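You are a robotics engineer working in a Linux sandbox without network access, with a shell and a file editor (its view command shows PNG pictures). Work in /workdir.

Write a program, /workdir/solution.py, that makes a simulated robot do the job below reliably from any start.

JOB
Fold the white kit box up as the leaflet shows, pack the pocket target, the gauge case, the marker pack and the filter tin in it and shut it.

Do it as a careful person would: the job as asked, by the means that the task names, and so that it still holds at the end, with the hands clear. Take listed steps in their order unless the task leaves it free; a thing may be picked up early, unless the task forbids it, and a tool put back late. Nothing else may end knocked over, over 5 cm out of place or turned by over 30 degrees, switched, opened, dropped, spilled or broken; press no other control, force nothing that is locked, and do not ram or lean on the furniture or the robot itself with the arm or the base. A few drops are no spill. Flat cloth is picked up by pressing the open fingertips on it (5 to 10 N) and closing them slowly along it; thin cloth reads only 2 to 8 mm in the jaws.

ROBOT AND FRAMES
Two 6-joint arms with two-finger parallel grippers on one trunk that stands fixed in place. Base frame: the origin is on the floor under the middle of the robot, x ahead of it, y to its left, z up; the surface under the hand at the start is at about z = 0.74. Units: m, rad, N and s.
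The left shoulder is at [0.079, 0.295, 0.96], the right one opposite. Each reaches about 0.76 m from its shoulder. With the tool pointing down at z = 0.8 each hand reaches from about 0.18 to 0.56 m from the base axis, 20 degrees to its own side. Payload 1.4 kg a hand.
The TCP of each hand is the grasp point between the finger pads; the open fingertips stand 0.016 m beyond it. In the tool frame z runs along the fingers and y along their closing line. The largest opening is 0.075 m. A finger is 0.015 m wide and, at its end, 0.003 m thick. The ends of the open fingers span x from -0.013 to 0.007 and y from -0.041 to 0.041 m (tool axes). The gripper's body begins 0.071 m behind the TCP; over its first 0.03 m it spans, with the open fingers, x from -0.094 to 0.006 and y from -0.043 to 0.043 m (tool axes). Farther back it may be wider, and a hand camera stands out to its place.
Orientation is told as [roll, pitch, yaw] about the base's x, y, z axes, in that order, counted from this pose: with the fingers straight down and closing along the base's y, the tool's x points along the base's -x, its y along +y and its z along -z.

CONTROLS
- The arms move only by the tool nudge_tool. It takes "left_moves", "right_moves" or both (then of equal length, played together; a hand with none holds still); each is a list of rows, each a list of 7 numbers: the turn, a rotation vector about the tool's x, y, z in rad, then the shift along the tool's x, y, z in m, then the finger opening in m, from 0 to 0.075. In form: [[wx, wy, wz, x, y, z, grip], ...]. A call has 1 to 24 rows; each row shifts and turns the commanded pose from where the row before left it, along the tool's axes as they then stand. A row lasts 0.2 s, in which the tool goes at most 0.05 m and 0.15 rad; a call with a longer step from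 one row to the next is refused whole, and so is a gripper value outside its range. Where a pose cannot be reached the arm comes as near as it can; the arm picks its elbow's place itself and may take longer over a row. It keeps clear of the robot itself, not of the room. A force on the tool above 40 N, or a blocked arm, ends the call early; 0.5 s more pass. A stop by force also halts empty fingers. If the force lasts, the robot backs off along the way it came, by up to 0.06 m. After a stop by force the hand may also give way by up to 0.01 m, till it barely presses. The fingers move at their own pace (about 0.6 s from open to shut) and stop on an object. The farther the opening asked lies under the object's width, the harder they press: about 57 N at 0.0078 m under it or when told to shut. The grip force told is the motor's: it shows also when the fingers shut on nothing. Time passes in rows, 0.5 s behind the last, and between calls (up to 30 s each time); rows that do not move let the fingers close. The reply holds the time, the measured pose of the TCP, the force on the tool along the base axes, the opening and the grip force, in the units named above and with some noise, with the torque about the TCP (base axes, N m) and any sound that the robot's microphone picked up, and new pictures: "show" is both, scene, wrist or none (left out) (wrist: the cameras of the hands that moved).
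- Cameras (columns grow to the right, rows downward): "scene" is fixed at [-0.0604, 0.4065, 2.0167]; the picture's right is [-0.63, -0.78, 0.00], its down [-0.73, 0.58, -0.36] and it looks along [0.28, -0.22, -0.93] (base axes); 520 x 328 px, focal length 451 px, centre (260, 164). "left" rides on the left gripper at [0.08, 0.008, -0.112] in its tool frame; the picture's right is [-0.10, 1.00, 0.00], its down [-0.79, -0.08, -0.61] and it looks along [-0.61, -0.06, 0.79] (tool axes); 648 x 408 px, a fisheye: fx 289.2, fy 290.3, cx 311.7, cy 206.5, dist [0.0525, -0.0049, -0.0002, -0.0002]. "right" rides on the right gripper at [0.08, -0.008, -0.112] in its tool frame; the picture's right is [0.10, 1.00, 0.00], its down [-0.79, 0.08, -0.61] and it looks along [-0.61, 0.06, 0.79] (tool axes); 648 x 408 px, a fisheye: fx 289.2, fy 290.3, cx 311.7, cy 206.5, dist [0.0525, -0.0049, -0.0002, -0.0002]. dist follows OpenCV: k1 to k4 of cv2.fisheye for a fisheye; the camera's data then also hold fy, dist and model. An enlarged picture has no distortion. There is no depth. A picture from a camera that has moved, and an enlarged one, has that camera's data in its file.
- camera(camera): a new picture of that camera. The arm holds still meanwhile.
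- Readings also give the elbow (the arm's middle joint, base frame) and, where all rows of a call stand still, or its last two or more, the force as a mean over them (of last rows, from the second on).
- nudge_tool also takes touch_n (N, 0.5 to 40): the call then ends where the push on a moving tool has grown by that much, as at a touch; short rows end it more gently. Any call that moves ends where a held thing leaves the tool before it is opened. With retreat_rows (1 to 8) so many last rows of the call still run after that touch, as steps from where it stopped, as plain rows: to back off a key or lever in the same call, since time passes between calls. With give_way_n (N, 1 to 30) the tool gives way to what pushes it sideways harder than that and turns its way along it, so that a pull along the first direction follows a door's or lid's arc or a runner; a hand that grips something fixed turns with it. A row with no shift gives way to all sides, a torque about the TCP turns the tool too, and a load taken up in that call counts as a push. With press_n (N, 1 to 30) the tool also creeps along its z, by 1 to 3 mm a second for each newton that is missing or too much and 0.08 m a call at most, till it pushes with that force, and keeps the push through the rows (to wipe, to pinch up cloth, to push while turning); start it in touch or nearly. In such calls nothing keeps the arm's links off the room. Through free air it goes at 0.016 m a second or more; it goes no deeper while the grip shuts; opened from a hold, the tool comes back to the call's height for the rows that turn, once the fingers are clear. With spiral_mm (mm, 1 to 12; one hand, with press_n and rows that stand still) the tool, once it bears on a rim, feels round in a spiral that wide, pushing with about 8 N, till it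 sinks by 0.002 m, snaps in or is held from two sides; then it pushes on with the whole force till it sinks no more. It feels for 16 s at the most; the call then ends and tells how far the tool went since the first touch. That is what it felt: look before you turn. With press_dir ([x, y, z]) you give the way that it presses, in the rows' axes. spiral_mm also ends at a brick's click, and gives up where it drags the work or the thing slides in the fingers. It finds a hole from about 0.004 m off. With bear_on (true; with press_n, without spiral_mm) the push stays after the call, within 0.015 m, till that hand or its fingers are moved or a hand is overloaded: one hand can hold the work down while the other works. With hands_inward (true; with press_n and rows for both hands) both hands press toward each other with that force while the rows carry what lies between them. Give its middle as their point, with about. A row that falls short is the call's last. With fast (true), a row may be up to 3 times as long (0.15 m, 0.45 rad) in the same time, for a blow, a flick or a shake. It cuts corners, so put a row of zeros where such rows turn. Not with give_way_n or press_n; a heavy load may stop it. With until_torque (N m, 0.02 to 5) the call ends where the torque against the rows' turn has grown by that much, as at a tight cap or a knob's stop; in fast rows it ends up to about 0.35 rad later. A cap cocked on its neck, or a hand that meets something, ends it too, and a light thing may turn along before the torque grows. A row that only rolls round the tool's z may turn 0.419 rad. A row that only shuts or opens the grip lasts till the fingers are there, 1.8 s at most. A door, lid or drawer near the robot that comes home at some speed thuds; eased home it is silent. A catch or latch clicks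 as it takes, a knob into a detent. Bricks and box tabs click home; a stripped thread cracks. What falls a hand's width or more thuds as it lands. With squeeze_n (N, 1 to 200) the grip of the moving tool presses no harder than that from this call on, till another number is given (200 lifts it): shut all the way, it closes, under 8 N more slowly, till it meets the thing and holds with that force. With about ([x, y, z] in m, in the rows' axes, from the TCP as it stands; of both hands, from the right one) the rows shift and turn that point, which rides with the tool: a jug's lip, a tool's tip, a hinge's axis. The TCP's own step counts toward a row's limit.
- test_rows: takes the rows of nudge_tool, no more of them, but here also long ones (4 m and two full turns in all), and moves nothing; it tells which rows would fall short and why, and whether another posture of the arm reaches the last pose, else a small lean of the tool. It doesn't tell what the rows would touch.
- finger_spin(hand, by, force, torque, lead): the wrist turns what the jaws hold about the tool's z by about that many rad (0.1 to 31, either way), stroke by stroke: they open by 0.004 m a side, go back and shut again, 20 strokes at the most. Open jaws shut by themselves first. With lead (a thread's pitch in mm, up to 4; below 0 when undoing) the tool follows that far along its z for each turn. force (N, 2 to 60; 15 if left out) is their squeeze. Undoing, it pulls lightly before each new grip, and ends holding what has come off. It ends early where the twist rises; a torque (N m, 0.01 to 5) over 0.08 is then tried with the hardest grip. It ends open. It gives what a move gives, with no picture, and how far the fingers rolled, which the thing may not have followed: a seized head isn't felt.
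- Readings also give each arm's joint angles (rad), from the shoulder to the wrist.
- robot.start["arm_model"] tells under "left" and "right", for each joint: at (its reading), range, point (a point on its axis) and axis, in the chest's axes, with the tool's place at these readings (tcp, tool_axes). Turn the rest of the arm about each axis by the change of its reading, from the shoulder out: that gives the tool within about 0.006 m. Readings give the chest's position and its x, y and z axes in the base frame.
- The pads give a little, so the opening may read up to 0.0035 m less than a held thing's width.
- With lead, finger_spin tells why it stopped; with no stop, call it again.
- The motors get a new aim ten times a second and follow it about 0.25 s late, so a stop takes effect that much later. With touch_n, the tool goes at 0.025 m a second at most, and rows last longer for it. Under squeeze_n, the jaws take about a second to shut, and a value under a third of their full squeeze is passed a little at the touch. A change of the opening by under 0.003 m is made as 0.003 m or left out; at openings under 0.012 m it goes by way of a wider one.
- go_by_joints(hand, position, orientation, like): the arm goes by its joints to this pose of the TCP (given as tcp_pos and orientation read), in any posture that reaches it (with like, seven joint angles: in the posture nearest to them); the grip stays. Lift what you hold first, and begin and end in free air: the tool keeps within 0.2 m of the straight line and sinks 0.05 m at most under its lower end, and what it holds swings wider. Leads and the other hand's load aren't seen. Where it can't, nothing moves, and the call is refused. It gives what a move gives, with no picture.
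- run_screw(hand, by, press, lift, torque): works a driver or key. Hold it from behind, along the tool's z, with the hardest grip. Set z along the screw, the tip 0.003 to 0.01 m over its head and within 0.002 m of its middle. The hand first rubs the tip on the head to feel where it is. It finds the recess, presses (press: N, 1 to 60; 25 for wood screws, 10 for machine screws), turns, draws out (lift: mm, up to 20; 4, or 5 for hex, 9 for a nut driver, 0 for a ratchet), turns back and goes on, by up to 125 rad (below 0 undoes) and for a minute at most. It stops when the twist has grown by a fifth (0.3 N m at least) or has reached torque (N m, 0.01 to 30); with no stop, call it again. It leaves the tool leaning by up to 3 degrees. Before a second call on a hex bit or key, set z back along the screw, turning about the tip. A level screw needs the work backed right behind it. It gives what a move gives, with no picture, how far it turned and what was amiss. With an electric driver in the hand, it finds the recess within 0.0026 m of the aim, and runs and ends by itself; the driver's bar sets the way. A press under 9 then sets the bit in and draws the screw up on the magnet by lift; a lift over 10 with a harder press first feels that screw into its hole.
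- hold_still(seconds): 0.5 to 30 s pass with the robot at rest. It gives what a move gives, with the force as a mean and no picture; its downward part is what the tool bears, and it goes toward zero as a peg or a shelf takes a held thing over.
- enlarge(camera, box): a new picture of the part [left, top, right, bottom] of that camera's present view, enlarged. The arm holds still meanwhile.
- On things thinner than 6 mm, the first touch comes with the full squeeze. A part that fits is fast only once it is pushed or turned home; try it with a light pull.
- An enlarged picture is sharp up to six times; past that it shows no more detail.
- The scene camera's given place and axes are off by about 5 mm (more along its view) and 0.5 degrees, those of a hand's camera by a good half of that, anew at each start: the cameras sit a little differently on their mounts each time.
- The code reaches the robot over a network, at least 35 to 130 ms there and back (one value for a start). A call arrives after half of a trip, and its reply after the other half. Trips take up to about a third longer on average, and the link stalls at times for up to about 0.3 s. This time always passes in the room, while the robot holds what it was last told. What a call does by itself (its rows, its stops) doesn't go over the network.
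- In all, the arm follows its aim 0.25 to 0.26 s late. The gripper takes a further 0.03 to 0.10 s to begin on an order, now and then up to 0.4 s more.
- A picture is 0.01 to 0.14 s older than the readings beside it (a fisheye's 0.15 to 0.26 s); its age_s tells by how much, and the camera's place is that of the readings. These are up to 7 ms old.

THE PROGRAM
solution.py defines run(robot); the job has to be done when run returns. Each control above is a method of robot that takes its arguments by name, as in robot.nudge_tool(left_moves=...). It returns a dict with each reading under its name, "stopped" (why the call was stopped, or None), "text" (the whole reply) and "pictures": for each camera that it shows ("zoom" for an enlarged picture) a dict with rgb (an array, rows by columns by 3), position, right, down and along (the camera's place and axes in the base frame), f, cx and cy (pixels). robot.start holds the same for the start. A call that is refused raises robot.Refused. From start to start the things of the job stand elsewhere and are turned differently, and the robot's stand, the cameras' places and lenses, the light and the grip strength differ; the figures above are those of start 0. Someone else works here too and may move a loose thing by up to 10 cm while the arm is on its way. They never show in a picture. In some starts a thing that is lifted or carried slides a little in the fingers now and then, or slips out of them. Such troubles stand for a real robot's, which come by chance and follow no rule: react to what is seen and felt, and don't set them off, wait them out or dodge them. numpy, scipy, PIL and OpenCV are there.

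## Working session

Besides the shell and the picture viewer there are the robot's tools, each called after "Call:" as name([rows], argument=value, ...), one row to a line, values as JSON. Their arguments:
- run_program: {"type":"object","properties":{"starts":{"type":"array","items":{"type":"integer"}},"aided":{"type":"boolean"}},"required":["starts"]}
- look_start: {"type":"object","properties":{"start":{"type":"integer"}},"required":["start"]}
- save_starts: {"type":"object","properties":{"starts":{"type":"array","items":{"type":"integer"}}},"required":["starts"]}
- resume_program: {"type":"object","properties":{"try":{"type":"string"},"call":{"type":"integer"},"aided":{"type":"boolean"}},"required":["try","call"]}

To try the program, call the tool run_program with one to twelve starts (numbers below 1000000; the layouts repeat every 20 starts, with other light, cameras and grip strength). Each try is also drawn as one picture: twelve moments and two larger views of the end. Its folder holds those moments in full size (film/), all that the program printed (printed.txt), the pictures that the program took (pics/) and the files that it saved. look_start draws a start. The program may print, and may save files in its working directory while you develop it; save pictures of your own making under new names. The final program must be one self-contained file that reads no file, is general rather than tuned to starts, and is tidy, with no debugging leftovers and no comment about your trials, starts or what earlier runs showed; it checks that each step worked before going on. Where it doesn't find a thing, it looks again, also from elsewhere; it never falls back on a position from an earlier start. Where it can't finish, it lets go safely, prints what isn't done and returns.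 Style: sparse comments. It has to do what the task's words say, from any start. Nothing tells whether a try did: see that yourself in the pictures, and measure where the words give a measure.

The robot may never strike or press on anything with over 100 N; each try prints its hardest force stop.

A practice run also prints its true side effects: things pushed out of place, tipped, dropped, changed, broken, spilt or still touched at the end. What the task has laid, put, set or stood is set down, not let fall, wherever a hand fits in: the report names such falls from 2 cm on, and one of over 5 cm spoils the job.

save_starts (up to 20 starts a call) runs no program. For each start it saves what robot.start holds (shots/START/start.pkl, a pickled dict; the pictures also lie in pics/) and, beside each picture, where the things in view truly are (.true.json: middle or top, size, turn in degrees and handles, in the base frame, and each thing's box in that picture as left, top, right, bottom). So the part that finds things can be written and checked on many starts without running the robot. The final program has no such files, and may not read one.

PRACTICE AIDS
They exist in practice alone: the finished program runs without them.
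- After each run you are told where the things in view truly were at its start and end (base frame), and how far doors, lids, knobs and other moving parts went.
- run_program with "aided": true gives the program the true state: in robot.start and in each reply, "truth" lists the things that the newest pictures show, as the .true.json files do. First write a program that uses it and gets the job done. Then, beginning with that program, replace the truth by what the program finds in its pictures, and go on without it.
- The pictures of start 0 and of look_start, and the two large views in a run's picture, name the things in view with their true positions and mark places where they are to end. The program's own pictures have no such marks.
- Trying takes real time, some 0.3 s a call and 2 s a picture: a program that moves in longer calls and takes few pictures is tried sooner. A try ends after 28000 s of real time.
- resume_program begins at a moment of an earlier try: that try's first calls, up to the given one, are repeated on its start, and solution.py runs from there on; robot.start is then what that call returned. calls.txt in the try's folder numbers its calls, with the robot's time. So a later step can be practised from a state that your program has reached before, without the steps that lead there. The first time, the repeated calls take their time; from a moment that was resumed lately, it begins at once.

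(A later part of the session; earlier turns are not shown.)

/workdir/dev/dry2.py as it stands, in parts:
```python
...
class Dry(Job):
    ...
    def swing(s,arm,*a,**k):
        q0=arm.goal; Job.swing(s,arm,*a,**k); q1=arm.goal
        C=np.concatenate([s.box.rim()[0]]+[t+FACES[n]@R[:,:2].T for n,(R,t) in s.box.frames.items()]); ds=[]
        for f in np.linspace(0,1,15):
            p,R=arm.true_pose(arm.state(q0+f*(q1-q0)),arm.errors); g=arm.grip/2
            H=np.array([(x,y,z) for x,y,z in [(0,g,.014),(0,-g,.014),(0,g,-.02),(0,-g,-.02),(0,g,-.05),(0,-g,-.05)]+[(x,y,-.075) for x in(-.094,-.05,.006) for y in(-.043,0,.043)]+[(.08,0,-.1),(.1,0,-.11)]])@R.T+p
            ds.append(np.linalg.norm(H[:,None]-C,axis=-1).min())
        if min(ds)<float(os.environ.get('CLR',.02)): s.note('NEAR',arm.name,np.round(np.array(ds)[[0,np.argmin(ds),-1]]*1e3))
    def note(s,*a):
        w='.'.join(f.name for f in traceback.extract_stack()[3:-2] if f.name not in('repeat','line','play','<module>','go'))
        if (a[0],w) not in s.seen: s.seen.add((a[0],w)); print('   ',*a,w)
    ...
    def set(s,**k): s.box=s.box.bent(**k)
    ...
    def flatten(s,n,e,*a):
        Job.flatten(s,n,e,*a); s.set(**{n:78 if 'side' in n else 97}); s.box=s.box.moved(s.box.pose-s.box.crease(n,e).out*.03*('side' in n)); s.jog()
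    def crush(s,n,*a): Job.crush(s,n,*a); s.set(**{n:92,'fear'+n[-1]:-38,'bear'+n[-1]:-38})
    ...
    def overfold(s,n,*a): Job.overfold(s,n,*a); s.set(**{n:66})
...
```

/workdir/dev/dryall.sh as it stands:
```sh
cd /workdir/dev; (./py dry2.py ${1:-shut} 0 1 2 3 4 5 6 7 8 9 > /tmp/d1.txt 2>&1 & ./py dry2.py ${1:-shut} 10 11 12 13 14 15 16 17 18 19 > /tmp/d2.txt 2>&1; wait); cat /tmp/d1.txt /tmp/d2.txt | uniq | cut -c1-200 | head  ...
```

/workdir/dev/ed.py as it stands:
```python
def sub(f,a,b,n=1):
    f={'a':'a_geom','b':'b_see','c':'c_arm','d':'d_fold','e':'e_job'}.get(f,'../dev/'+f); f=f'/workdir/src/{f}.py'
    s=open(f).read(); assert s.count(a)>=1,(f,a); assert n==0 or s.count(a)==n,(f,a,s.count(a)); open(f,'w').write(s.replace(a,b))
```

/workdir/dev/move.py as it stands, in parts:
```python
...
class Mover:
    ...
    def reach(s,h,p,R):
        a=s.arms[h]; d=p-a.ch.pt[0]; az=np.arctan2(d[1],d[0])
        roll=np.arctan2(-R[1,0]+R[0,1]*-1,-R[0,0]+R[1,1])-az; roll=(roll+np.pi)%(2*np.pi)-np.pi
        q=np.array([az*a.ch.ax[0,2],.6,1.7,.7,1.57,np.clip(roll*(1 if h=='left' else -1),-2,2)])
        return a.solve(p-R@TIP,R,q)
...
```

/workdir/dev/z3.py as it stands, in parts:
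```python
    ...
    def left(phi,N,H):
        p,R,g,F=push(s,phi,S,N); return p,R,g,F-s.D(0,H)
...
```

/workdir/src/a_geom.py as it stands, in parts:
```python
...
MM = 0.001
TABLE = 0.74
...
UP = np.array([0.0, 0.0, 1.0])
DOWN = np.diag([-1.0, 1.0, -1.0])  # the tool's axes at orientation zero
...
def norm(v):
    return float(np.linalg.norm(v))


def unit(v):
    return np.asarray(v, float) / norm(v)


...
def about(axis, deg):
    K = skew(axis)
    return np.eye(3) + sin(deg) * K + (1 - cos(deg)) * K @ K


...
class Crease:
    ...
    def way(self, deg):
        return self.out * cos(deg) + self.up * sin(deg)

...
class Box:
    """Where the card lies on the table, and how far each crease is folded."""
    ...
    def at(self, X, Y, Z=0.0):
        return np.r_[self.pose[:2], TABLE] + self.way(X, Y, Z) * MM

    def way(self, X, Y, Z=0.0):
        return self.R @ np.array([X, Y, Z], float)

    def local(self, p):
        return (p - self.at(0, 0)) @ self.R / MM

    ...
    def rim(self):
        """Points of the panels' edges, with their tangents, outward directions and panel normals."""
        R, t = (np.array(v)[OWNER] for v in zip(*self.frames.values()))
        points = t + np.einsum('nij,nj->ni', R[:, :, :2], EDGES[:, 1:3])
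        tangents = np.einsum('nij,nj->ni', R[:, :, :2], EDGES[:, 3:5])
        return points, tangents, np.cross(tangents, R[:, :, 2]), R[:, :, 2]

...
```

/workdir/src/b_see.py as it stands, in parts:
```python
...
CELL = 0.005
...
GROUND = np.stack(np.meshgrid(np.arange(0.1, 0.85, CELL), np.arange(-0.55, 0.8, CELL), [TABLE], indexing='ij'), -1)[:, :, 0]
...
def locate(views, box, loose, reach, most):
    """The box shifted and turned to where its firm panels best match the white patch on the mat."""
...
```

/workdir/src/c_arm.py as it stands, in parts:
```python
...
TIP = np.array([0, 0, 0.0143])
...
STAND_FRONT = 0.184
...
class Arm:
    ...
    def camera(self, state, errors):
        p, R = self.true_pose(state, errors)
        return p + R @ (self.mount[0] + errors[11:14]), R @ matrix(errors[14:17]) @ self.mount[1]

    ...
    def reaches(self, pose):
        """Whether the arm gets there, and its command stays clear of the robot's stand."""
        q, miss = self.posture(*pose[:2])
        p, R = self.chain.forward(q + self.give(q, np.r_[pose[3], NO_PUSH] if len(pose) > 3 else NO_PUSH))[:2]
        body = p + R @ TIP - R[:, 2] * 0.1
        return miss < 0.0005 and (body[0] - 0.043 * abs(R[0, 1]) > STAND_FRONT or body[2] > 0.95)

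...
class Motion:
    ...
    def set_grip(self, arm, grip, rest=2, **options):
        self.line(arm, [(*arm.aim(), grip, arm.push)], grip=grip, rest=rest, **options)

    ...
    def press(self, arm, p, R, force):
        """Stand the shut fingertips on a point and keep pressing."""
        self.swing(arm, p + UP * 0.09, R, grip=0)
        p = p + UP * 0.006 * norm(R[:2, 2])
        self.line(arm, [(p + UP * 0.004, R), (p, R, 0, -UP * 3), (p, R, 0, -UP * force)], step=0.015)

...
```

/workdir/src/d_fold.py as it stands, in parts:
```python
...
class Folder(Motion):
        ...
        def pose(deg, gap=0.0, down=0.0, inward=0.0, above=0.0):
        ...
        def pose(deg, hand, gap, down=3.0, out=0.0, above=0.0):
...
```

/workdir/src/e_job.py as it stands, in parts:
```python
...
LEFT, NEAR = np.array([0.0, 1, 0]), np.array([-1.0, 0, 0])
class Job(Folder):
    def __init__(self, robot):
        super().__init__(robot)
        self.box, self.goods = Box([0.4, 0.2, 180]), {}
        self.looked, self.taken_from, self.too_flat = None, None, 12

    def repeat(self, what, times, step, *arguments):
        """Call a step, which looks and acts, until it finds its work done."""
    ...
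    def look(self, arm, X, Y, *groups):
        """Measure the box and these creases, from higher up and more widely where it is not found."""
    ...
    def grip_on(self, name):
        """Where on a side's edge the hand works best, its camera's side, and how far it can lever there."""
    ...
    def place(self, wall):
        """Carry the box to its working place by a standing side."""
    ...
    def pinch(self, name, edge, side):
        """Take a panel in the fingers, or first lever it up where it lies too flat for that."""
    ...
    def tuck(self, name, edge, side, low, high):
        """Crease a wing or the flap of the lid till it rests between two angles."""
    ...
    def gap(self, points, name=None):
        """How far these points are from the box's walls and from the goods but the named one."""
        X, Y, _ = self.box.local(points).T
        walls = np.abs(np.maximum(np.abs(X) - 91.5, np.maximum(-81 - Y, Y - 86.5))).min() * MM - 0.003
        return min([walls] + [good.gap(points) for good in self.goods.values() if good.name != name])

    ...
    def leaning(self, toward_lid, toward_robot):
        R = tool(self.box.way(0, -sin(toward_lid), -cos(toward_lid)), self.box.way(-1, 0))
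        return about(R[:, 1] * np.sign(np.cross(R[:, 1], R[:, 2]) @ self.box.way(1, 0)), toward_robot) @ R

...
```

```bash
cd /workdir/dev; python3 - <<'E'
from ed import sub
sub('a','''def inside(polygon, xy):''','''def most(works, low, high):
    return next(filter(works, np.arange(high, low, -3.0)), low)


def inside(polygon, xy):''')
sub('b','def locate(views, box, loose, reach, most):','def locate(views, box, loose, reach, swing):')
sub('b','range(-most, most + 1, 3)','range(-swing, swing + 1, 3)')
sub('b',"""GOODS = {'pocket target': ((58, 44, 16), (-38, 36)), 'gauge case': ((62, 42, 20), (38, 36)),
         'marker pack': ((44, 44, 18), (-50, -28)), 'filter tin': ((45, 45, 19), (50, -28))}""",
"""GOODS = {'pocket target': ((58, 44, 16), (-41, -28)), 'gauge case': ((62, 42, 20), (-38, 37)),
         'marker pack': ((44, 44, 18), (44, 37)), 'filter tin': ((45, 45, 19), (49, -30))}""")
sub('c','''        body = p + R @ TIP - R[:, 2] * 0.1
        return miss < 0.0005 and (body[0] - 0.043 * abs(R[0, 1]) > STAND_FRONT or body[2] > 0.95)

    def most(self, pose, low, high):
        """The largest value up to `high` at which pose(value) is in reach."""
        return next((v for v in np.arange(high, low, -3.0) if self.reaches(pose(v))), low)
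''','''        body, camera = p + R @ TIP - R[:, 2] * 0.1, p + R @ self.mount[0]
        return (miss < 0.0005 and (body[0] - 0.043 * abs(R[0, 1]) > STAND_FRONT or body[2] > 0.95)
                and (camera[0] > STAND_FRONT + 0.01 or camera[2] > 0.878))

    def outward(self, p):
        return unit((p - self.base) * [1, 1, 0])
''')
sub('c',"p + 0.03 * (unit((p - self.base) * [1, 1, 0]) + UP)","p + 0.03 * (self.outward(p) + UP)")
sub('c',"(top + d * unit((arm.base - p) * [1, 1, 0]), R)","(top - d * arm.outward(p), R)")
sub('d','''    def lever_poses(''','''    def __init__(self, robot):
        super().__init__(robot)
        self.box, self.room, self.setbacks = Box([0.4, 0.2, 180]), None, 0

    def room_at(self, points):
        """How far the mat is free round these points; below zero, how far they lie over something."""
        return map_coordinates(self.room, (points[:, :2] - GROUND[0, 0, :2]).T / CELL, order=1, mode='nearest')

    def fits(self, pose):
        """Whether the hand reaches a pose with its body clear of things that rise as steeply as the leaflet."""
        corners = pose[0] + np.array(list(product((-0.094, 0.006), (-0.043, 0.043), [-0.085]))) @ pose[1].T
        return (self.room_at(corners) + (corners[:, 2] - TABLE) * 0.57).min() > 0.01 and self.left.reaches(pose)

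    def lever_poses(''')
sub('d',"self.left.most(lambda deg: pose(deg + 6), 18, 48)","most(lambda deg: self.left.reaches(pose(deg + 6)), 18, 48)")
sub('d','''        held = 90 - min(arm.most(lambda lean: pose(first, 88 - lean, 0.02, 5, 0.008, above), 0, np.clip(55 - first, 0, 25))
                        for above in (0, 0.05))
''','''        held = 90 - most(lambda lean: all(self.fits(pose(first, 88 - lean, 0.02, 5, 0.008, above)) for above in (0, 0.05)),
                         0, np.clip(55 - first, 0, 25))
''')
sub('d',"arm.most(lambda deg: pose(deg + 6), 90, last)","most(lambda deg: arm.reaches(pose(deg + 6)), 90, last)")
sub('d',"arm.most(lambda deg: pose(deg + 5, deg + 5), 100, 138)","most(lambda deg: arm.reaches(pose(deg + 5, deg + 5)), 100, 138)")
sub('d','''        if not 0.001 < arm.opening < 0.005:
''','''        if arm.squeeze < 35:
            self.set_grip(arm, 0, rest=3, loose=True)
        if not 0.001 < arm.opening < 0.005:
''')
sub('d','''edge, side)
        self.swing(arm, *pose(first, above=0.07)''','''edge, side)
        down = max(19, 25 - 3 * self.setbacks)
        self.swing(arm, *pose(first, above=0.07)''')
sub('d',"pose(first, 0.006, 26, 6)], rest=1)","pose(first, 0.006, down, 6)], rest=1)")
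sub('d',"pose(first, 0, 26, 6)","pose(first, 0, down, 6)")
sub('d',"pose(deg, -1, 26, 6)","pose(deg, -1, down, 6)")
sub('e',"self.box, self.goods = Box([0.4, 0.2, 180]), {}\n        self.looked, self.taken_from, self.too_flat = None, None, 12","self.goods, self.looked, self.taken_from, self.too_flat = {}, None, None, 12")
sub('e','''        for _ in range(times):
            try:
                if step(*arguments):
                    return
            except Fault as fault:
''','''        self.setbacks = 0
        for _ in range(times):
            try:
                if step(*arguments):
                    return
            except Fault as fault:
                self.setbacks += 1
''')
sub('e',"self.room = distance_transform_edt(free) * CELL","self.room = (distance_transform_edt(free) - distance_transform_edt(~free)) * CELL")
sub('e','''        cells = (box.rim()[0][::4, :2] - GROUND[0, 0, :2]) / CELL
        room = map_coordinates(self.room, cells.T, order=1, mode='nearest').min()
        return max(0, 0.015 - room) + max(0, self.table_edge + 0.1 - box.pose[0])
''','''        return max(0, 0.015 - self.room_at(box.rim()[0][::4]).min()) + max(0, self.table_edge + 0.1 - box.pose[0])
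''')
sub('e','''        for name in sorted(('sideL', 'sideR'), key=lambda name: -self.grip_on(name)[2]):
            self.repeat('a side does not stand', 12, self.side, name)
''','''        ease = {name: self.grip_on(name)[2] - 60 * abs(norm((self.box.at(X, 0) - self.left.base)[:2]) - 0.39)
                for name, X in (('sideL', -139), ('sideR', 139))}
        for name in sorted(ease, key=ease.get, reverse=True):
            self.repeat('a side does not stand', 20, self.side, name)
''')
sub('e',"'the tabs of the front wall are not in', 12","'the tabs of the front wall are not in', 20")
sub('e',"'a wing does not stand', 10","'a wing does not stand', 16")
sub('e',"'the flap does not stand', 10","'the flap does not stand', 16")
sub('e','''        elif r := self.pinch(name, edge, side):
            if name == 'flap':
                self.overfold(name, edge, side, r, 128)
            else:
                self.flatten(name, edge, side, r, 10, 8 * (angle > 70))
''','''        elif 70 < angle <= low:
            self.crush(name, edge, NEAR, 162)
        elif r := self.pinch(name, edge, side):
            if name == 'flap':
                self.overfold(name, edge, side, r, 128)
            else:
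                self.flatten(name, edge, side, r, 10)
''')
sub('e',"angle = self.look(self.left, 0, 240, name)[name]\n        if low < angle < high:","angle = self.look(self.left, 0, 240, name)[name]\n        if angle > least:")
sub('e',"70 < angle <= low:","angle > 70:")
sub('e','def tuck(self, name, edge, side, low, high):\n        """Crease a wing or the flap of the lid till it rests between two angles."""','def tuck(self, name, edge, side, least):\n        """Crease a wing or the flap of the lid till it rests beyond an angle."""')
sub('e',"88, 110)","89.5)")
sub('e',"55, 110)","55)")
sub('e','''            for lean in (20, 25, 30, 35, 10) if self.box.local(place.foot)[0] > -20 else (20, 25, 28, 10):
                poses = [(g.foot + UP * 0.0055, g.R @ about(UP, turn) @ about(LEFT, -lean) @ DOWN) for g in (good, place)]
                if all(self.right.reaches((p + UP * up, R)) for p, R in poses for up in (0, 0.08)):
''','''            for spare, lean in product((0.03, 0.006 * self.setbacks), (0, 5, 10, 15, 20, 25, 30, 35, -5, -10)):
                poses = [(g.foot + UP * 0.0055, g.R @ about(UP, turn) @ about(LEFT, -lean) @ DOWN) for g in (good, place)]
                if all(self.right.reaches((p + UP * up + self.right.outward(p) * out, R))
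                       for p, R in poses for up in (0, 0.08) for out in (spare, -spare / 2)):
''')
sub('e','''        self.press(right, box.at(-8, -3), self.leaning(-42, 10), 10)
''','''        finger = np.array([box.at(X, Y) for X, Y in ((-8, 0), (8, 0), (-11, -20), (17, -20))])
        lane = max(range(-30, 31, 2), key=lambda X: self.gap(finger + box.way(X, 0) * MM))
        self.press(right, box.at(lane, -3), self.leaning(-42, 10), 10)
''')
sub('e',"(box.at(0, -30, 45), R), (box.at(0, -60, 70), R), (box.at(0, -150, 85), R)])","(box.at(lane, -30, 45), R), (box.at(0, -60, 70), R),\n                          (box.at(0, -150, 85), R)])")
sub('dry2',"((x>t[0]+.145+.25*(y-t[1]-.12))&(y>t[1]+.1)&(y<t[1]+.55))","((x>t[0]+.175-.122*(y-t[1]-.51))&(y>t[1]+.1)&(y<t[1]+.515))")
sub('dry2',"s.room=distance_transform_edt(free)*CELL","s.room=(distance_transform_edt(free)-distance_transform_edt(~free))*CELL")
sub('dry2',"s.set(**{n:78 if 'side' in n else 97})","s.set(**{n:78})")
sub('dry2',"s.set(**{n:92,'fear'+n[-1]:-38,'bear'+n[-1]:-38})","s.set(**{n:92,'fear'+n[-1]:-38,'bear'+n[-1]:-38} if 'side' in n else {n:96})")
sub('dry2',"s.w=r[2]; return r","s.w=r[2]; s.note('lean',g.name[:4],round(np.degrees(np.arccos(-r[0][1][2,2])))) if os.environ.get('V') else 0; s.seen.clear(); return r")
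sub('ov',"s.too_flat=12;","s.too_flat=12; s.setbacks=0;")
E
V=1 ./py dry2.py shut 12 6 2>&1 | uniq | cut -c1-100; bash dryall.sh
```

```text
12     lean pock 0 put.reach_for
    lean pock 0 put.reach_for
    lean gaug 25 put.reach_for
    lean mark 30 put.reach_for
    lean filt 25 put.reach_for
ok 507 138; 6     lean pock 0 put.reach_for
    lean pock 0 put.reach_for
    lean gaug 20 put.reach_for
    lean mark 35 put.reach_for
    lean filt 20 put.reach_for
ok 523 144; 
0 ok 524 144; 1 ok 508 141; 2 ok 523 144; 3 ok 523 144; 4 ok 508 138; 5 ok 523 144; 6 ok 523 144; 7 ok 523 144; 8 ok 523 144; 9 ok 508 138; 10 ok 523 144; 11 ok 508 138; 12 ok 507 138; 13 ok 508 138; 
    FAULT the left hand cannot reach [0.323 0.584 0.854] ['front', 'roll_in', 'swing'] [  0.377   0.432 179.818]
    FAILED Unfinished('faults') ['front_wall', 'repeat', 'recover']
19 ok 523 144; 
```

```bash
cd /workdir/dev; cat dryall.sh; cat /tmp/d2.txt | cut -c1-220 | tail -40; wc -l ../src/*.py
```

```text
cd /workdir/dev; (./py dry2.py ${1:-shut} 0 1 2 3 4 5 6 7 8 9 > /tmp/d1.txt 2>&1 & ./py dry2.py ${1:-shut} 10 11 12 13 14 15 16 17 18 19 > /tmp/d2.txt 2>&1; wait); cat /tmp/d1.txt /tmp/d2.txt | uniq | cut -c1-200 | head -30
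10 ok 523 144; 11 ok 508 138; 12 ok 507 138; 13 ok 508 138; 14 ok 508 138; 15 ok 523 144; 16 ok 523 144; 17 ok 523 144; 18     FAULT the left hand cannot reach [0.323 0.584 0.854] ['front', 'roll_in', 'swing'] [  0.377  
    FAULT the left hand cannot reach [0.323 0.584 0.854] ['front', 'roll_in', 'swing'] [  0.377   0.432 179.818]
    FAILED Unfinished('faults') ['front_wall', 'repeat', 'recover']
19 ok 523 144; 
  247 ../src/a_geom.py
  267 ../src/b_see.py
  315 ../src/c_arm.py
  289 ../src/d_fold.py
  523 ../src/e_job.py
 1641 total
```

```bash
cd /workdir/src; cat e_job.py
```

```text
# ---------------------------------------------------------------- the job

LEFT, NEAR = np.array([0.0, 1, 0]), np.array([-1.0, 0, 0])


class Job(Folder):

    def __init__(self, robot):
        super().__init__(robot)
        self.goods, self.looked, self.taken_from, self.too_flat = {}, None, None, 12

    def repeat(self, what, times, step, *arguments):
        """Call a step, which looks and acts, until it finds its work done."""
        self.setbacks = 0
        for _ in range(times):
            try:
                if step(*arguments):
                    return
            except Fault as fault:
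                self.setbacks += 1
                self.recover(fault)
        raise Unfinished(what)

    def recover(self, fault):
        """Set down what is carried, let go and lift the hands."""
        if self.taken_from and self.right.opening > 0.03:
            with suppress(Fault):
                p, R = self.taken_from
                self.line(self.right, [(p + UP * 0.06, R), (p, R)], rest=1)
        self.taken_from = None
        for arm in self.arms:
            for _ in range(3):
                try:
                    if arm.tip()[0][2] < TABLE + 0.1:
                        if arm.grip < arm.opening + 0.002 and not arm.push.any():
                            self.set_grip(arm, min(OPEN, arm.opening + 0.02), loose=True, squeeze_n=200)
                        self.rise(arm)
                    break
                except Fault:
                    continue

    def parking(self, arm):
        p = np.array([0.28, -0.25, 0.93] if arm is self.right else [0.3, 0.52, 1.0])
        return p, arm.upright(p)

    def park(self, arm):
        if arm.tip()[0][2] < TABLE + 0.09 or arm.push.any():
            self.rise(arm)
        self.swing(arm, *self.parking(arm))

    def make_room(self, arm, p):
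        other = self.right if arm is self.left else self.left
        if norm((other.tip()[0] - p)[:2]) < 0.24:
            self.park(other)

    def hold(self, X, Y, force):
        """Keep the card down with the right hand."""
        if not self.right.push.any():
            p = self.box.at(X, Y, 3)
            self.make_room(self.right, p)
            self.press(self.right, p, self.right.upright(p, 25), force)

    # -- looking

    def view(self, arm, tip=None, R=None, grip=OPEN):
        if tip is not None:
            self.swing(arm, tip, R, grip=grip, rest=1, show='wrist')
        state = arm.state()
        view = View(self.reply['pictures'][arm.name], *arm.camera(state, arm.errors))
        view.arm, view.state = arm, state
        return view

    def views(self, arm, X, Y, height):
        """Three views of a point of the box, with the hand turned three ways."""
        height = max(height, self.box.rim()[0][:, 2].max() - TABLE + 0.05)
        views, target = [], self.box.at(X, Y)
        self.make_room(arm, target)
        for spin in (0, 75, -75):
            tools = (arm.facing(target, lean, spin) for lean in range(5, 51, 5))
            if pose := next(filter(arm.reaches, ((target + R[:, 2] * height / R[2, 2], R) for R in tools)), None):
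                views.append(self.view(arm, *pose))
        return views or [self.view(arm, *self.parking(arm))]

    def estimate(self, views, groups, reach, turn):
        fit = measure(views, self.box, groups, reach, turn)
        return fit.box if fit.share > 0.6 else None

    def look(self, arm, X, Y, *groups):
        """Measure the box and these creases, from higher up and more widely where it is not found."""
        if self.looked == (self.reply['time_s'], arm.name, X, Y):
            return self.box
        for aim, height, reach, turn in (((X, Y), 0.15, 0.06, 12), ((0, Y / 2), 0.2, 0.2, 45), ((0, 0), 0.26, 0.5, 180)):
            if box := self.estimate(self.views(arm, *aim, height), groups, reach, turn):
                self.box, self.looked = box, (self.reply['time_s'], arm.name, X, Y)
                return box
        raise Unfinished('the box is not to be seen')

    def learn(self, view, shots, spans):
        """Add a view of the flat blank to an arm's calibration."""
        arm, box = view.arm, self.box
        fit = Fit([view], box, spans, 1e-5, {}, (0.02, 0.06))
        if fit.share < 0.7:
            return False
        Q = np.kron(np.eye(2), box.R)
        covariance = Q.T @ fit.covariance[3:, 3:] @ Q + np.diag(np.repeat([0.0005, 0.0015], 3) ** 2)
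        shots.append((view.state, (view.eye - box.at(0, 0)) @ box.R, box.R.T @ view.axes,
                      np.linalg.inv(np.linalg.cholesky(covariance))))
        self.box = box.moved(calibrate(arm, shots, box.pose, fixed=arm is self.right))
        return True

    def find(self, arm, places, seen):
        """Look down from these places till the flat blank shows; gives the arm's first calibration shots."""
        shots, known = [], self.box
        for x, y in places:
            p = np.array([x, y, 0.96])
            view = self.view(arm, p, arm.upright(p))
            seen.append(view)
            self.box = locate([view], known, [], *((1, 180) if arm is self.left else (0.12, 15)))
            fit = Fit([view], self.box, (25, 15, 8, 4), 1e-5, {}, (0.02, 0.06))
            if fit.hit.sum() > 150 and fit.share > 0.8:
                if arm is self.right:
                    Q = known.R @ self.box.R.T
                    view.eye, view.axes = known.at(0, 0) + Q @ (view.eye - self.box.at(0, 0)), Q @ view.axes
                    self.box = known
                if self.learn(view, shots, (4, 3)):
                    return shots
        raise Unfinished('the flat box is not to be seen')

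    def calibrate(self, arm, shots, seen, centre):
        for k, (dx, dy, z, lean, sway, spin) in enumerate((
                (0, 0.03, 0.13, 0, 0, 0), (-0.06, 0.06, 0.06, 0, 0, -80), (0.06, 0.02, 0.06, 20, 0, -70),
                (-0.06, 0.1, 0.07, 0, 20, 80), (0.04, 0.11, 0.06, 15, -20, 70), (0, -0.06, 0.07, 30, 0, 0),
                (0.04, 0.12, 0.06, 10, 15, 0))):
            p = np.array([centre[0] + dx, centre[1] + dy, TABLE + z])
            R = arm.facing(p, lean, spin, sway)
            if arm.reaches((p, R)):
                seen.append(self.view(arm, p, R, OPEN * (k % 2 == 0)))
                self.learn(seen[-1], shots, (40, 25, 15, 8, 4, 3) if len(shots) < 3 else (15, 8, 4, 3))
        if len(shots) < 5:
            raise Unfinished('the flat box is not seen well enough')
        self.rise(arm, 0.15)

    def survey(self):
        """Find the blank, calibrate both arms on it and map the free part of the mat."""
        left, right, seen = self.left, self.right, []
        self.park(right)
        shots = self.find(left, ((0.34, 0.2), (0.42, 0.25), (0.3, 0.35), (0.38, 0.05)), seen)
        x, y = self.box.pose[:2]
        self.calibrate(left, shots, seen, (np.clip(x, 0.36, 0.44), np.clip(y, 0.16, 0.3)))
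        for p in np.array([(0.42, 0.3, 0.95), (0.4, 0.55, 0.95), (0.25, 0.5, 0.97)]):
            seen.append(self.view(left, p, left.upright(p, 10 * (p[0] > 0.3))))
        shots = self.find(right, ((0.36, -0.1), (0.42, 0), (0.3, -0.2)), seen)
        self.calibrate(right, shots, seen, (0.35, np.clip(y - 0.25, -0.08, -0.03)))
        seen.append(self.view(right, *self.parking(right)))
        self.map_table(seen)
        self.spy(seen[-1], None)

    def map_table(self, views):
        free = self.box.cuts(self.box.at(0, 0, 5000), GROUND.reshape(-1, 3)).reshape(GROUND.shape[:2])
        mat = np.zeros_like(free)
        for view in views:
            view.eye, view.axes = view.arm.camera(view.state, view.arm.errors)
            mat |= view.shows(narrow(view.mat, 3), GROUND) & (np.linalg.norm(GROUND - view.eye, axis=-1) < 0.55)
        x, y = GROUND[:, 0, 0], GROUND[0, :, 1]
        self.table_edge = np.percentile(x[mat[:, (y > 0.3) & (y < 0.6)].argmax(0)], 20)
        free = narrow(widen(free | mat, 5), 5) | (x < self.table_edge + 0.02)[:, None]
        self.room = (distance_transform_edt(free) - distance_transform_edt(~free)) * CELL

    def crowding(self, box):
        """By how much the card comes too near to other things, or its base to the table's edge."""
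        return max(0, 0.015 - self.room_at(box.rim()[0][::4]).min()) + max(0, self.table_edge + 0.1 - box.pose[0])

    def spot(self, y, yaw):
        """The free place nearest to where the arms work best."""
        def cost(pose):
            return 2 * abs(pose[0] - 0.385) + pose[1] + 20 * self.crowding(self.box.moved(pose))
        return np.array(min(((x, y + dy, yaw) for x in np.arange(0.375, 0.44, 0.01)
                             for dy in np.arange(0, 0.13, 0.01)), key=cost))

    # -- sides and ears

    def grip_on(self, name):
        """Where on a side's edge the hand works best, its camera's side, and how far it can lever there."""
        best, s, flat = (None, None, 0), 1 if name == 'sideR' else -1, self.box.bent(**{name: 0})
        for Y in (-10, -55, 35):
            for side in (self.box.way(0, -1), self.box.way(0, 1)):
                edge = (s * 139, Y)
                pose, first, last = self.lever_poses(flat, name, edge, side)
                ready = all(map(self.left.reaches, (pose(first, 0.006, 26, 6), pose(first, 0.006, 12, 1), pose(first, above=0.07))))
                on_table = self.box.at(s * 80, Y)[0] > self.table_edge + 0.01
                if ready and on_table and min(last, 39) > best[2]:
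                    best = edge, side, min(last, 39)
        return best

    def bring_near(self):
        """Push a far blank toward the robot by its far edge."""
        arm, box = self.left, self.look(self.left, 0, 0)
        if max(self.grip_on(name)[2] for name in ('sideL', 'sideR')) >= 33:
            return True
        R = tool(box.way(-sin(30), 0, -cos(30)), box.way(1, 0))
        p, way = box.at(-150, 60, 2), box.way(1, 0)
        self.swing(arm, p + (UP + way * 0.6) * 0.07, R, grip=OPEN)
        self.line(arm, [(p + UP * 0.004, R), (p, R, OPEN, -UP * 3)], step=0.015, rest=1)
        far = np.clip(box.pose[0] - 0.43, 0.03, 0.12)
        self.line(arm, [(p + way * far, R, OPEN, way * 2 - UP * 3)], step=0.008, rest=1)
        self.line(arm, [(p + way * (far - 0.005) + UP * 0.005, R)])
        self.box = box.moved(box.pose + way * (far - 0.008))
        self.rise(arm)

    def placed(self, distance, degrees):
        off = self.box.pose - self.work
        return norm(off[:2]) < distance and abs(wrap(off[2])) < degrees

    def place(self, wall):
        """Carry the box to its working place by a standing side."""
        arm, box = self.left, self.look(self.left, 0, 0, wall)
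        if self.placed(0.015, 5):
            return True
        c = box.crease(wall, (139 if wall == 'sideR' else -139, 45))
        p, R = c.point + c.way(box[wall]) * 0.0265, tool(-UP, box.way(0, 1))
        if not (arm.reaches((p, R)) and arm.reaches((p + UP * 0.06, R))):
            R = tool(-UP, box.way(0, -1))
        path = [(*pose, 0.005) for pose in (box.pose, *self.turn_path(), self.work)]
        self.swing(arm, p + UP * 0.06, R, grip=0.04)
        self.line(arm, [(p, R)], rest=1)
        self.set_grip(arm, 0, rest=3, squeeze_n=200)
        self.carry(path + [(*self.work, 0)])
        self.let_go(arm)

    def pinch(self, name, edge, side):
        """Take a panel in the fingers, or first lever it up where it lies too flat for that."""
        if self.box[name] < self.too_flat:
            self.too_flat = 12
            return self.lever(name, edge, side)
        r = self.take(name, edge, side)
        self.too_flat = 12 if r else 22
        return r

    def side(self, name):
        box = self.look(self.left, 0, 0, name, 'fear' + name[-1], 'bear' + name[-1])
        placed = self.placed(0.06, 12)
        if box[name] > 85:
            return True
        edge, side, _ = self.grip_on(name)
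        other = 'sideL' if name == 'sideR' else 'sideR'
        if box[other] > 70 > box[name] and (edge is None or not self.placed(0.04, 10)):
            self.place(other)
            return False
        if edge is None:
            raise Unfinished('a side is out of reach')
        if box[name] > 72 and placed:
            self.crush(name, edge, NEAR, 156)
        elif r := self.pinch(name, edge, side):
            if not self.placed(0.015, 5):
                self.carry([(*self.work, 0)], self.left.push[3:] * 0.7)
                side = self.box.R @ box.R.T @ side
            self.flatten(name, edge, side, r, 20, 8)

    def sides(self):
        self.repeat('the flat box is out of reach', 4, self.bring_near)
        self.work = self.spot(0.32, 180)
        ease = {name: self.grip_on(name)[2] - 60 * abs(norm((self.box.at(X, 0) - self.left.base)[:2]) - 0.39)
                for name, X in (('sideL', -139), ('sideR', 139))}
        for name in sorted(ease, key=ease.get, reverse=True):
            self.repeat('a side does not stand', 20, self.side, name)
            self.repeat('the box does not stay in place', 4, self.place, name)

    def ear(self, name):
        self.hold(0, 316, 9)
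        angle = self.look(self.left, 0, -40 if name[0] == 'f' else 20, 'side' + name[-1], name)[name]
        if 83 < angle < 100:
            return True
        self.swing_ear(name, *((68, 1) if angle > 90 else (155, 8) if angle < 60 else (162, 8)))

    def ears(self):
        for name in ('fearL', 'fearR', 'bearR', 'bearL'):
            self.repeat('an ear does not stay in', 5, self.ear, name)

    # -- the front wall

    def front(self):
        self.hold(0, 316, 9)
        box, edge = self.look(self.left, 0, -80, 'front roll'), (15, -187.1)
        if box['front'] > 80 and self.heard.count('click') > 1:
            self.box = box.bent(front=90, roll=180)
            return True
        if box['front'] < 70:
            self.heard = ''
        if box['front'] > 30:
            self.roll_in()
            self.seat_tabs()
        elif r := self.pinch('roll', edge, box.way(1, 0)):
            self.raise_front(edge[0], r)

    def front_wall(self):
        self.repeat('the tabs of the front wall are not in', 20, self.front)
        self.park(self.right)

    # -- the lid

    def turn_path(self):
        """Poses that turn the box about its middle, with the lid passing the robot's side."""
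        if abs(wrap(self.box.pose[2] - self.work[2])) < 45:
            return []
        yaws = np.linspace(self.box.pose[2] % 360, 0, 9)

        def poses(x, y):
            return [(x + 0.118 * sin(yaw) - 0.04 * sin(yaw), y - 0.118 * cos(yaw), yaw) for yaw in yaws]

        def cost(centre):
            crowding = max(self.crowding(self.box.moved(pose)) for pose in poses(*centre))
            return 2 * abs(centre[0] - 0.375) + centre[1] + 20 * crowding

        return poses(*min(((x, y) for x in np.arange(0.345, 0.43, 0.015) for y in np.arange(0.36, 0.5, 0.03)), key=cost))

    def turn_round(self):
        self.work = self.spot(0.07, 0)
        self.repeat('the box is not turned round', 4, self.place, 'sideR')

    def tuck(self, name, edge, side, least):
        """Crease a wing or the flap of the lid till it rests beyond an angle."""
        angle = self.look(self.left, 0, 240, name)[name]
        if angle > least:
            return True
        if not self.placed(0.04, 10):
            self.place('sideR')
        elif angle > 70:
            self.crush(name, edge, NEAR, 162)
        elif r := self.pinch(name, edge, side):
            if name == 'flap':
                self.overfold(name, edge, side, r, 128)
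            else:
                self.flatten(name, edge, side, r, 10)

    def lid_creases(self):
        for name, X in (('wingR', 126.4), ('wingL', -126.4)):
            self.repeat('a wing does not stand', 16, self.tuck, name, (X, 230), self.box.way(0, 1), 89.5)
        self.repeat('the flap does not stand', 16, self.tuck, 'flap', (0, 335.8), self.box.way(-1, 0), 55)

    def back(self):
        if self.look(self.left, 0, 110, 'back lid', 'flap')['back'] < 10 and not self.placed(0.015, 5):
            self.place('sideR')
            return False
        self.hold(0, 0, 12)
        self.lift_lid()
        self.park(self.left)
        self.rise(self.right)
        return self.look(self.right, 0, 0, 'back lid')['back'] > 28

    def back_wall(self):
        self.repeat('the back wall is not up', 6, self.back)

    # -- packing

    def spy(self, view, name):
        """Note the goods that a view shows; gives the named one if it is among them."""
        seen = {other: good for other in GOODS if (good := find_good(view, other)[1])}
        self.goods.update(seen)
        return seen.get(name)

    def seek(self, name):
        """Look for a good where it was last seen, then all over the right hand's part of the table."""
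        arm, known = self.right, [self.goods[name].foot[:2]] if name in self.goods else []
        for xy in known + [(0.42, -0.22), self.box.pose[:2], (0.32, -0.1), (0.52, -0.15), (0.32, -0.36), (0.5, -0.36)]:
            p = np.r_[xy, TABLE + 0.15]
            if good := self.spy(self.view(arm, p, arm.upright(p, 10)), name):
                return good
        raise Unfinished(f'the {name} is not to be seen')

    def packed(self, good):
        X, Y, Z = self.box.local(good.outline).T
        return np.abs(X).max() < 80 and np.abs(Y).max() < 86 and Z[0] < 10

    def gap(self, points, name=None):
        """How far these points are from the box's walls and from the goods but the named one."""
        X, Y, _ = self.box.local(points).T
        walls = np.abs(np.maximum(np.abs(X) - 91.5, np.maximum(-81 - Y, Y - 86.5))).min() * MM - 0.003
        return min([walls] + [good.gap(points) for good in self.goods.values() if good.name != name])

    def finger_room(self, good, turn):
        """The good's width across this turn from its own yaw, and the free space beside it there."""
        R, width = good.R @ about(UP, turn), good.size[0 if turn % 180 == 90 else 1]
        points = [good.foot + R @ [x, y * (width / 2 + 0.004), 0] for x in (-0.012, 0, 0.012) for y in (-1, 1)]
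        return width, self.gap(np.array(points), good.name) + 0.004

    def free_place(self, name, turn):
        """The good laid in the box, as near to its own place as the others allow."""
        def laid(shift):
            return Good(name, self.box.at(*GOODS[name][1] + shift, 3), self.box.pose[2] - turn)

        def cost(shift):
            good = laid(shift)
            tight = max(0, 0.006 - self.gap(good.outline, name)) + max(0, 0.012 - self.finger_room(good, turn)[1]) / 2
            return norm(shift) * MM + 30 * tight + (not self.packed(good))

        shifts = np.mgrid[-96:97:8, -64:65:8].reshape(2, -1).T
        return laid(np.zeros(2) if cost(np.zeros(2)) == 0 else min(shifts, key=cost))

    def plan_pick(self, good):
        """Fingertip poses at the good and at its place, the good's width and the opening to come with."""
        def merit(turn):
            width, room = self.finger_room(good, turn)
            return min(room, 0.012) - width / 4 + 0.002 * cos(good.yaw + turn - self.box.pose[2])

        for turn in sorted(range(0, 360, 30 if good.name == 'filter tin' else 90), key=merit, reverse=True):
            (width, room), place = self.finger_room(good, turn), self.free_place(good.name, turn)
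            for spare, lean in product((0.03, 0.006 * self.setbacks), (0, 5, 10, 15, 20, 25, 30, 35, -5, -10)):
                poses = [(g.foot + UP * 0.0055, g.R @ about(UP, turn) @ about(LEFT, -lean) @ DOWN) for g in (good, place)]
                if all(self.right.reaches((p + UP * up + self.right.outward(p) * out, R))
                       for p, R in poses for up in (0, 0.08) for out in (spare, -spare / 2)):
                    return *poses, width, min(OPEN, width + 2 * np.clip(room - 0.006, 0.003, 0.008))
        raise Unfinished(f'the {good.name} is out of reach')

    def reach_for(self, good):
        """Come down over a good by steps; gives the plan if the good is still there at the last look."""
        arm, plan = self.right, self.plan_pick(good)
        for height in (0.065, 0.028):
            (p, R), _, _, grip = plan
            if height > 0.05:
                self.swing(arm, p + UP * 0.08, R, grip=grip)
            self.line(arm, [(p + UP * height, R, grip)], rest=1, show='wrist', squeeze_n=200)
            before, good = good, self.spy(self.view(arm), good.name)
            if not good or norm(good.foot - before.foot) > 0.012:
                return None
            plan = self.plan_pick(good)
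        return plan if norm(rotvec(plan[0][1] @ R.T)) < 0.3 else None

    def put(self, name):
        arm, good = self.right, self.seek(name)
        if self.packed(good):
            return True
        if not (plan := self.reach_for(good)):
            return self.rise(arm)
        (p, R), (q, Q), width, grip = plan
        self.line(arm, [(p + UP * 0.022, R, grip), (p, R)], step=0.008, rest=1)
        self.set_grip(arm, 0, rest=5, squeeze_n=25)
        if abs(arm.opening - width + 0.001) > 0.005:
            raise Fault(f'the {name} is not in the fingers')
        self.taken_from = p, R
        self.line(arm, [(at * [1, 1, 0] + UP * (TABLE + 0.068), axes) for at, axes in plan[:2]], step=0.025, rest=1)
        self.line(arm, [(q + UP * 0.012, Q), (q, Q)], step=0.015, rest=2)
        self.taken_from, self.goods[name] = None, Good(name, q - UP * 0.0055, 0)
        self.set_grip(arm, arm.opening + 0.012, loose=True)
        self.line(arm, [(q + UP * 0.075, Q)], squeeze_n=200)

    def pack(self):
        for name in GOODS:
            self.repeat(f'the {name} is not in the box', 8, self.put, name)

    # -- shutting

    def leaning(self, toward_lid, toward_robot):
        R = tool(self.box.way(0, -sin(toward_lid), -cos(toward_lid)), self.box.way(-1, 0))
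        return about(R[:, 1] * np.sign(np.cross(R[:, 1], R[:, 2]) @ self.box.way(1, 0)), toward_robot) @ R

    def on_lid(self, deg, S=135, newtons=1.2, gap=0.0):
        """The left fingertip on the lid's outer face, S from its crease, with the lid at this slope."""
        back = min(deg, 90)
        off = 27 * np.tan(np.radians(max(0, 67 - deg))) + np.interp(deg, (100, 150), (5, 3)) + gap
        p, R = self.box.bent(back=back, lid=deg - back).on('lid', 0, 134.7 + S, -off)
        return p, self.leaning(np.interp(deg, (100, 160), (35, 25)), 25), 0, R[:, 2] * newtons

    def lower_lid(self):
        left, right, box = self.left, self.right, self.box
        first = box['back'] + box['lid']
        finger = np.array([box.at(X, Y) for X, Y in ((-8, 0), (8, 0), (-11, -20), (17, -20))])
        lane = max(range(-30, 31, 2), key=lambda X: self.gap(finger + box.way(X, 0) * MM))
        self.press(right, box.at(lane, -3), self.leaning(-42, 10), 10)
        p, R, *_ = self.on_lid(first, gap=25)
        self.swing(left, p + box.way(0, 0.02, 0.03), R, grip=0)
        self.line(left, [self.on_lid(first, newtons=0, gap=15)], rest=1)
        self.line(left, [self.on_lid(deg) for deg in np.linspace(first, 120, 12)], rest=1)
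        p, R = right.tip()[0], right.aim()[1]
        self.line(right, [(p, R, 0, -UP * 2), (box.at(lane, -30, 45), R), (box.at(0, -60, 70), R),
                          (box.at(0, -150, 85), R)])
        self.swing(right, box.at(0, -150, 86), self.leaning(-30, 15))
        self.line(left, [self.on_lid(deg, S, 160 / S) for deg, S in ((130, 130), (140, 120), (150, 110), (160, 110))],
                  step=0.01, rest=1)

    def tuck_flap(self):
        """Push the flap in past the front wall with the right fingertip while the left lowers the lid."""
        left, right, box, R = self.left, self.right, self.box, self.leaning(-30, 15)
        self.line(right, [(box.at(0, -120, 86), R)], rest=1)
        lead, sink = np.zeros(3), 0.0
        for deg, down, Y, Z, inward, times in ((160, 1.5, -94, 82, 1, 1), (160, 2, -84, 78, 3, 1), (160, 2.5, -76, 75, 4.5, 1),
                                               (160, 2.5, -71, 74, 5, 5), (164, 2.5, -73, 63, 5, 3),
                                               (168, 2.5, -75, 53, 5, 3), (173, 5, -78, 53, 4, 1)):
            p, Q, _, force = self.on_lid(deg, 110, down)
            for _ in range(times):
                self.play({left: left.plan([(p + UP * sink, Q, 0, force - box.way(0, 0.35 * inward))], step=0.004, rest=1),
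                           right: right.plan([(box.at(0, Y, Z) + lead, R, 0, box.way(0, inward))], step=0.006, rest=1)})
                miss = box.at(0, Y, Z) - right.tip()[0]
                lead, sink = lead + miss * [0.8, 0.8, 0.6], sink + 0.6 * (p - left.tip()[0])[2]
                if norm(miss) < 0.003:
                    break
        self.line(right, [(box.at(0, -82, 58), R), (box.at(0, -125, 75), R)])
        for deg, down in ((177, 5), (180, 7)):
            self.line(left, [self.on_lid(deg, 110, down)], step=0.004, rest=2)

    def lid(self):
        box = self.look(self.right, 0, 0, 'back lid')
        if box['back'] + box['lid'] > 172:
            return True
        self.lower_lid()
        self.tuck_flap()
        self.rise(self.left)
        self.park(self.left)

    def shut(self):
        self.repeat('the lid is not shut', 2, self.lid)
        self.park(self.right)

    STEPS = (survey, sides, ears, front_wall, turn_round, lid_creases, back_wall, pack, shut)


def run(robot):
    job = Job(robot)
    try:
        for step in job.STEPS:
            step(job)
    except (Fault, Unfinished) as trouble:
        job.recover(trouble)
        print('Not done:', trouble)
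```

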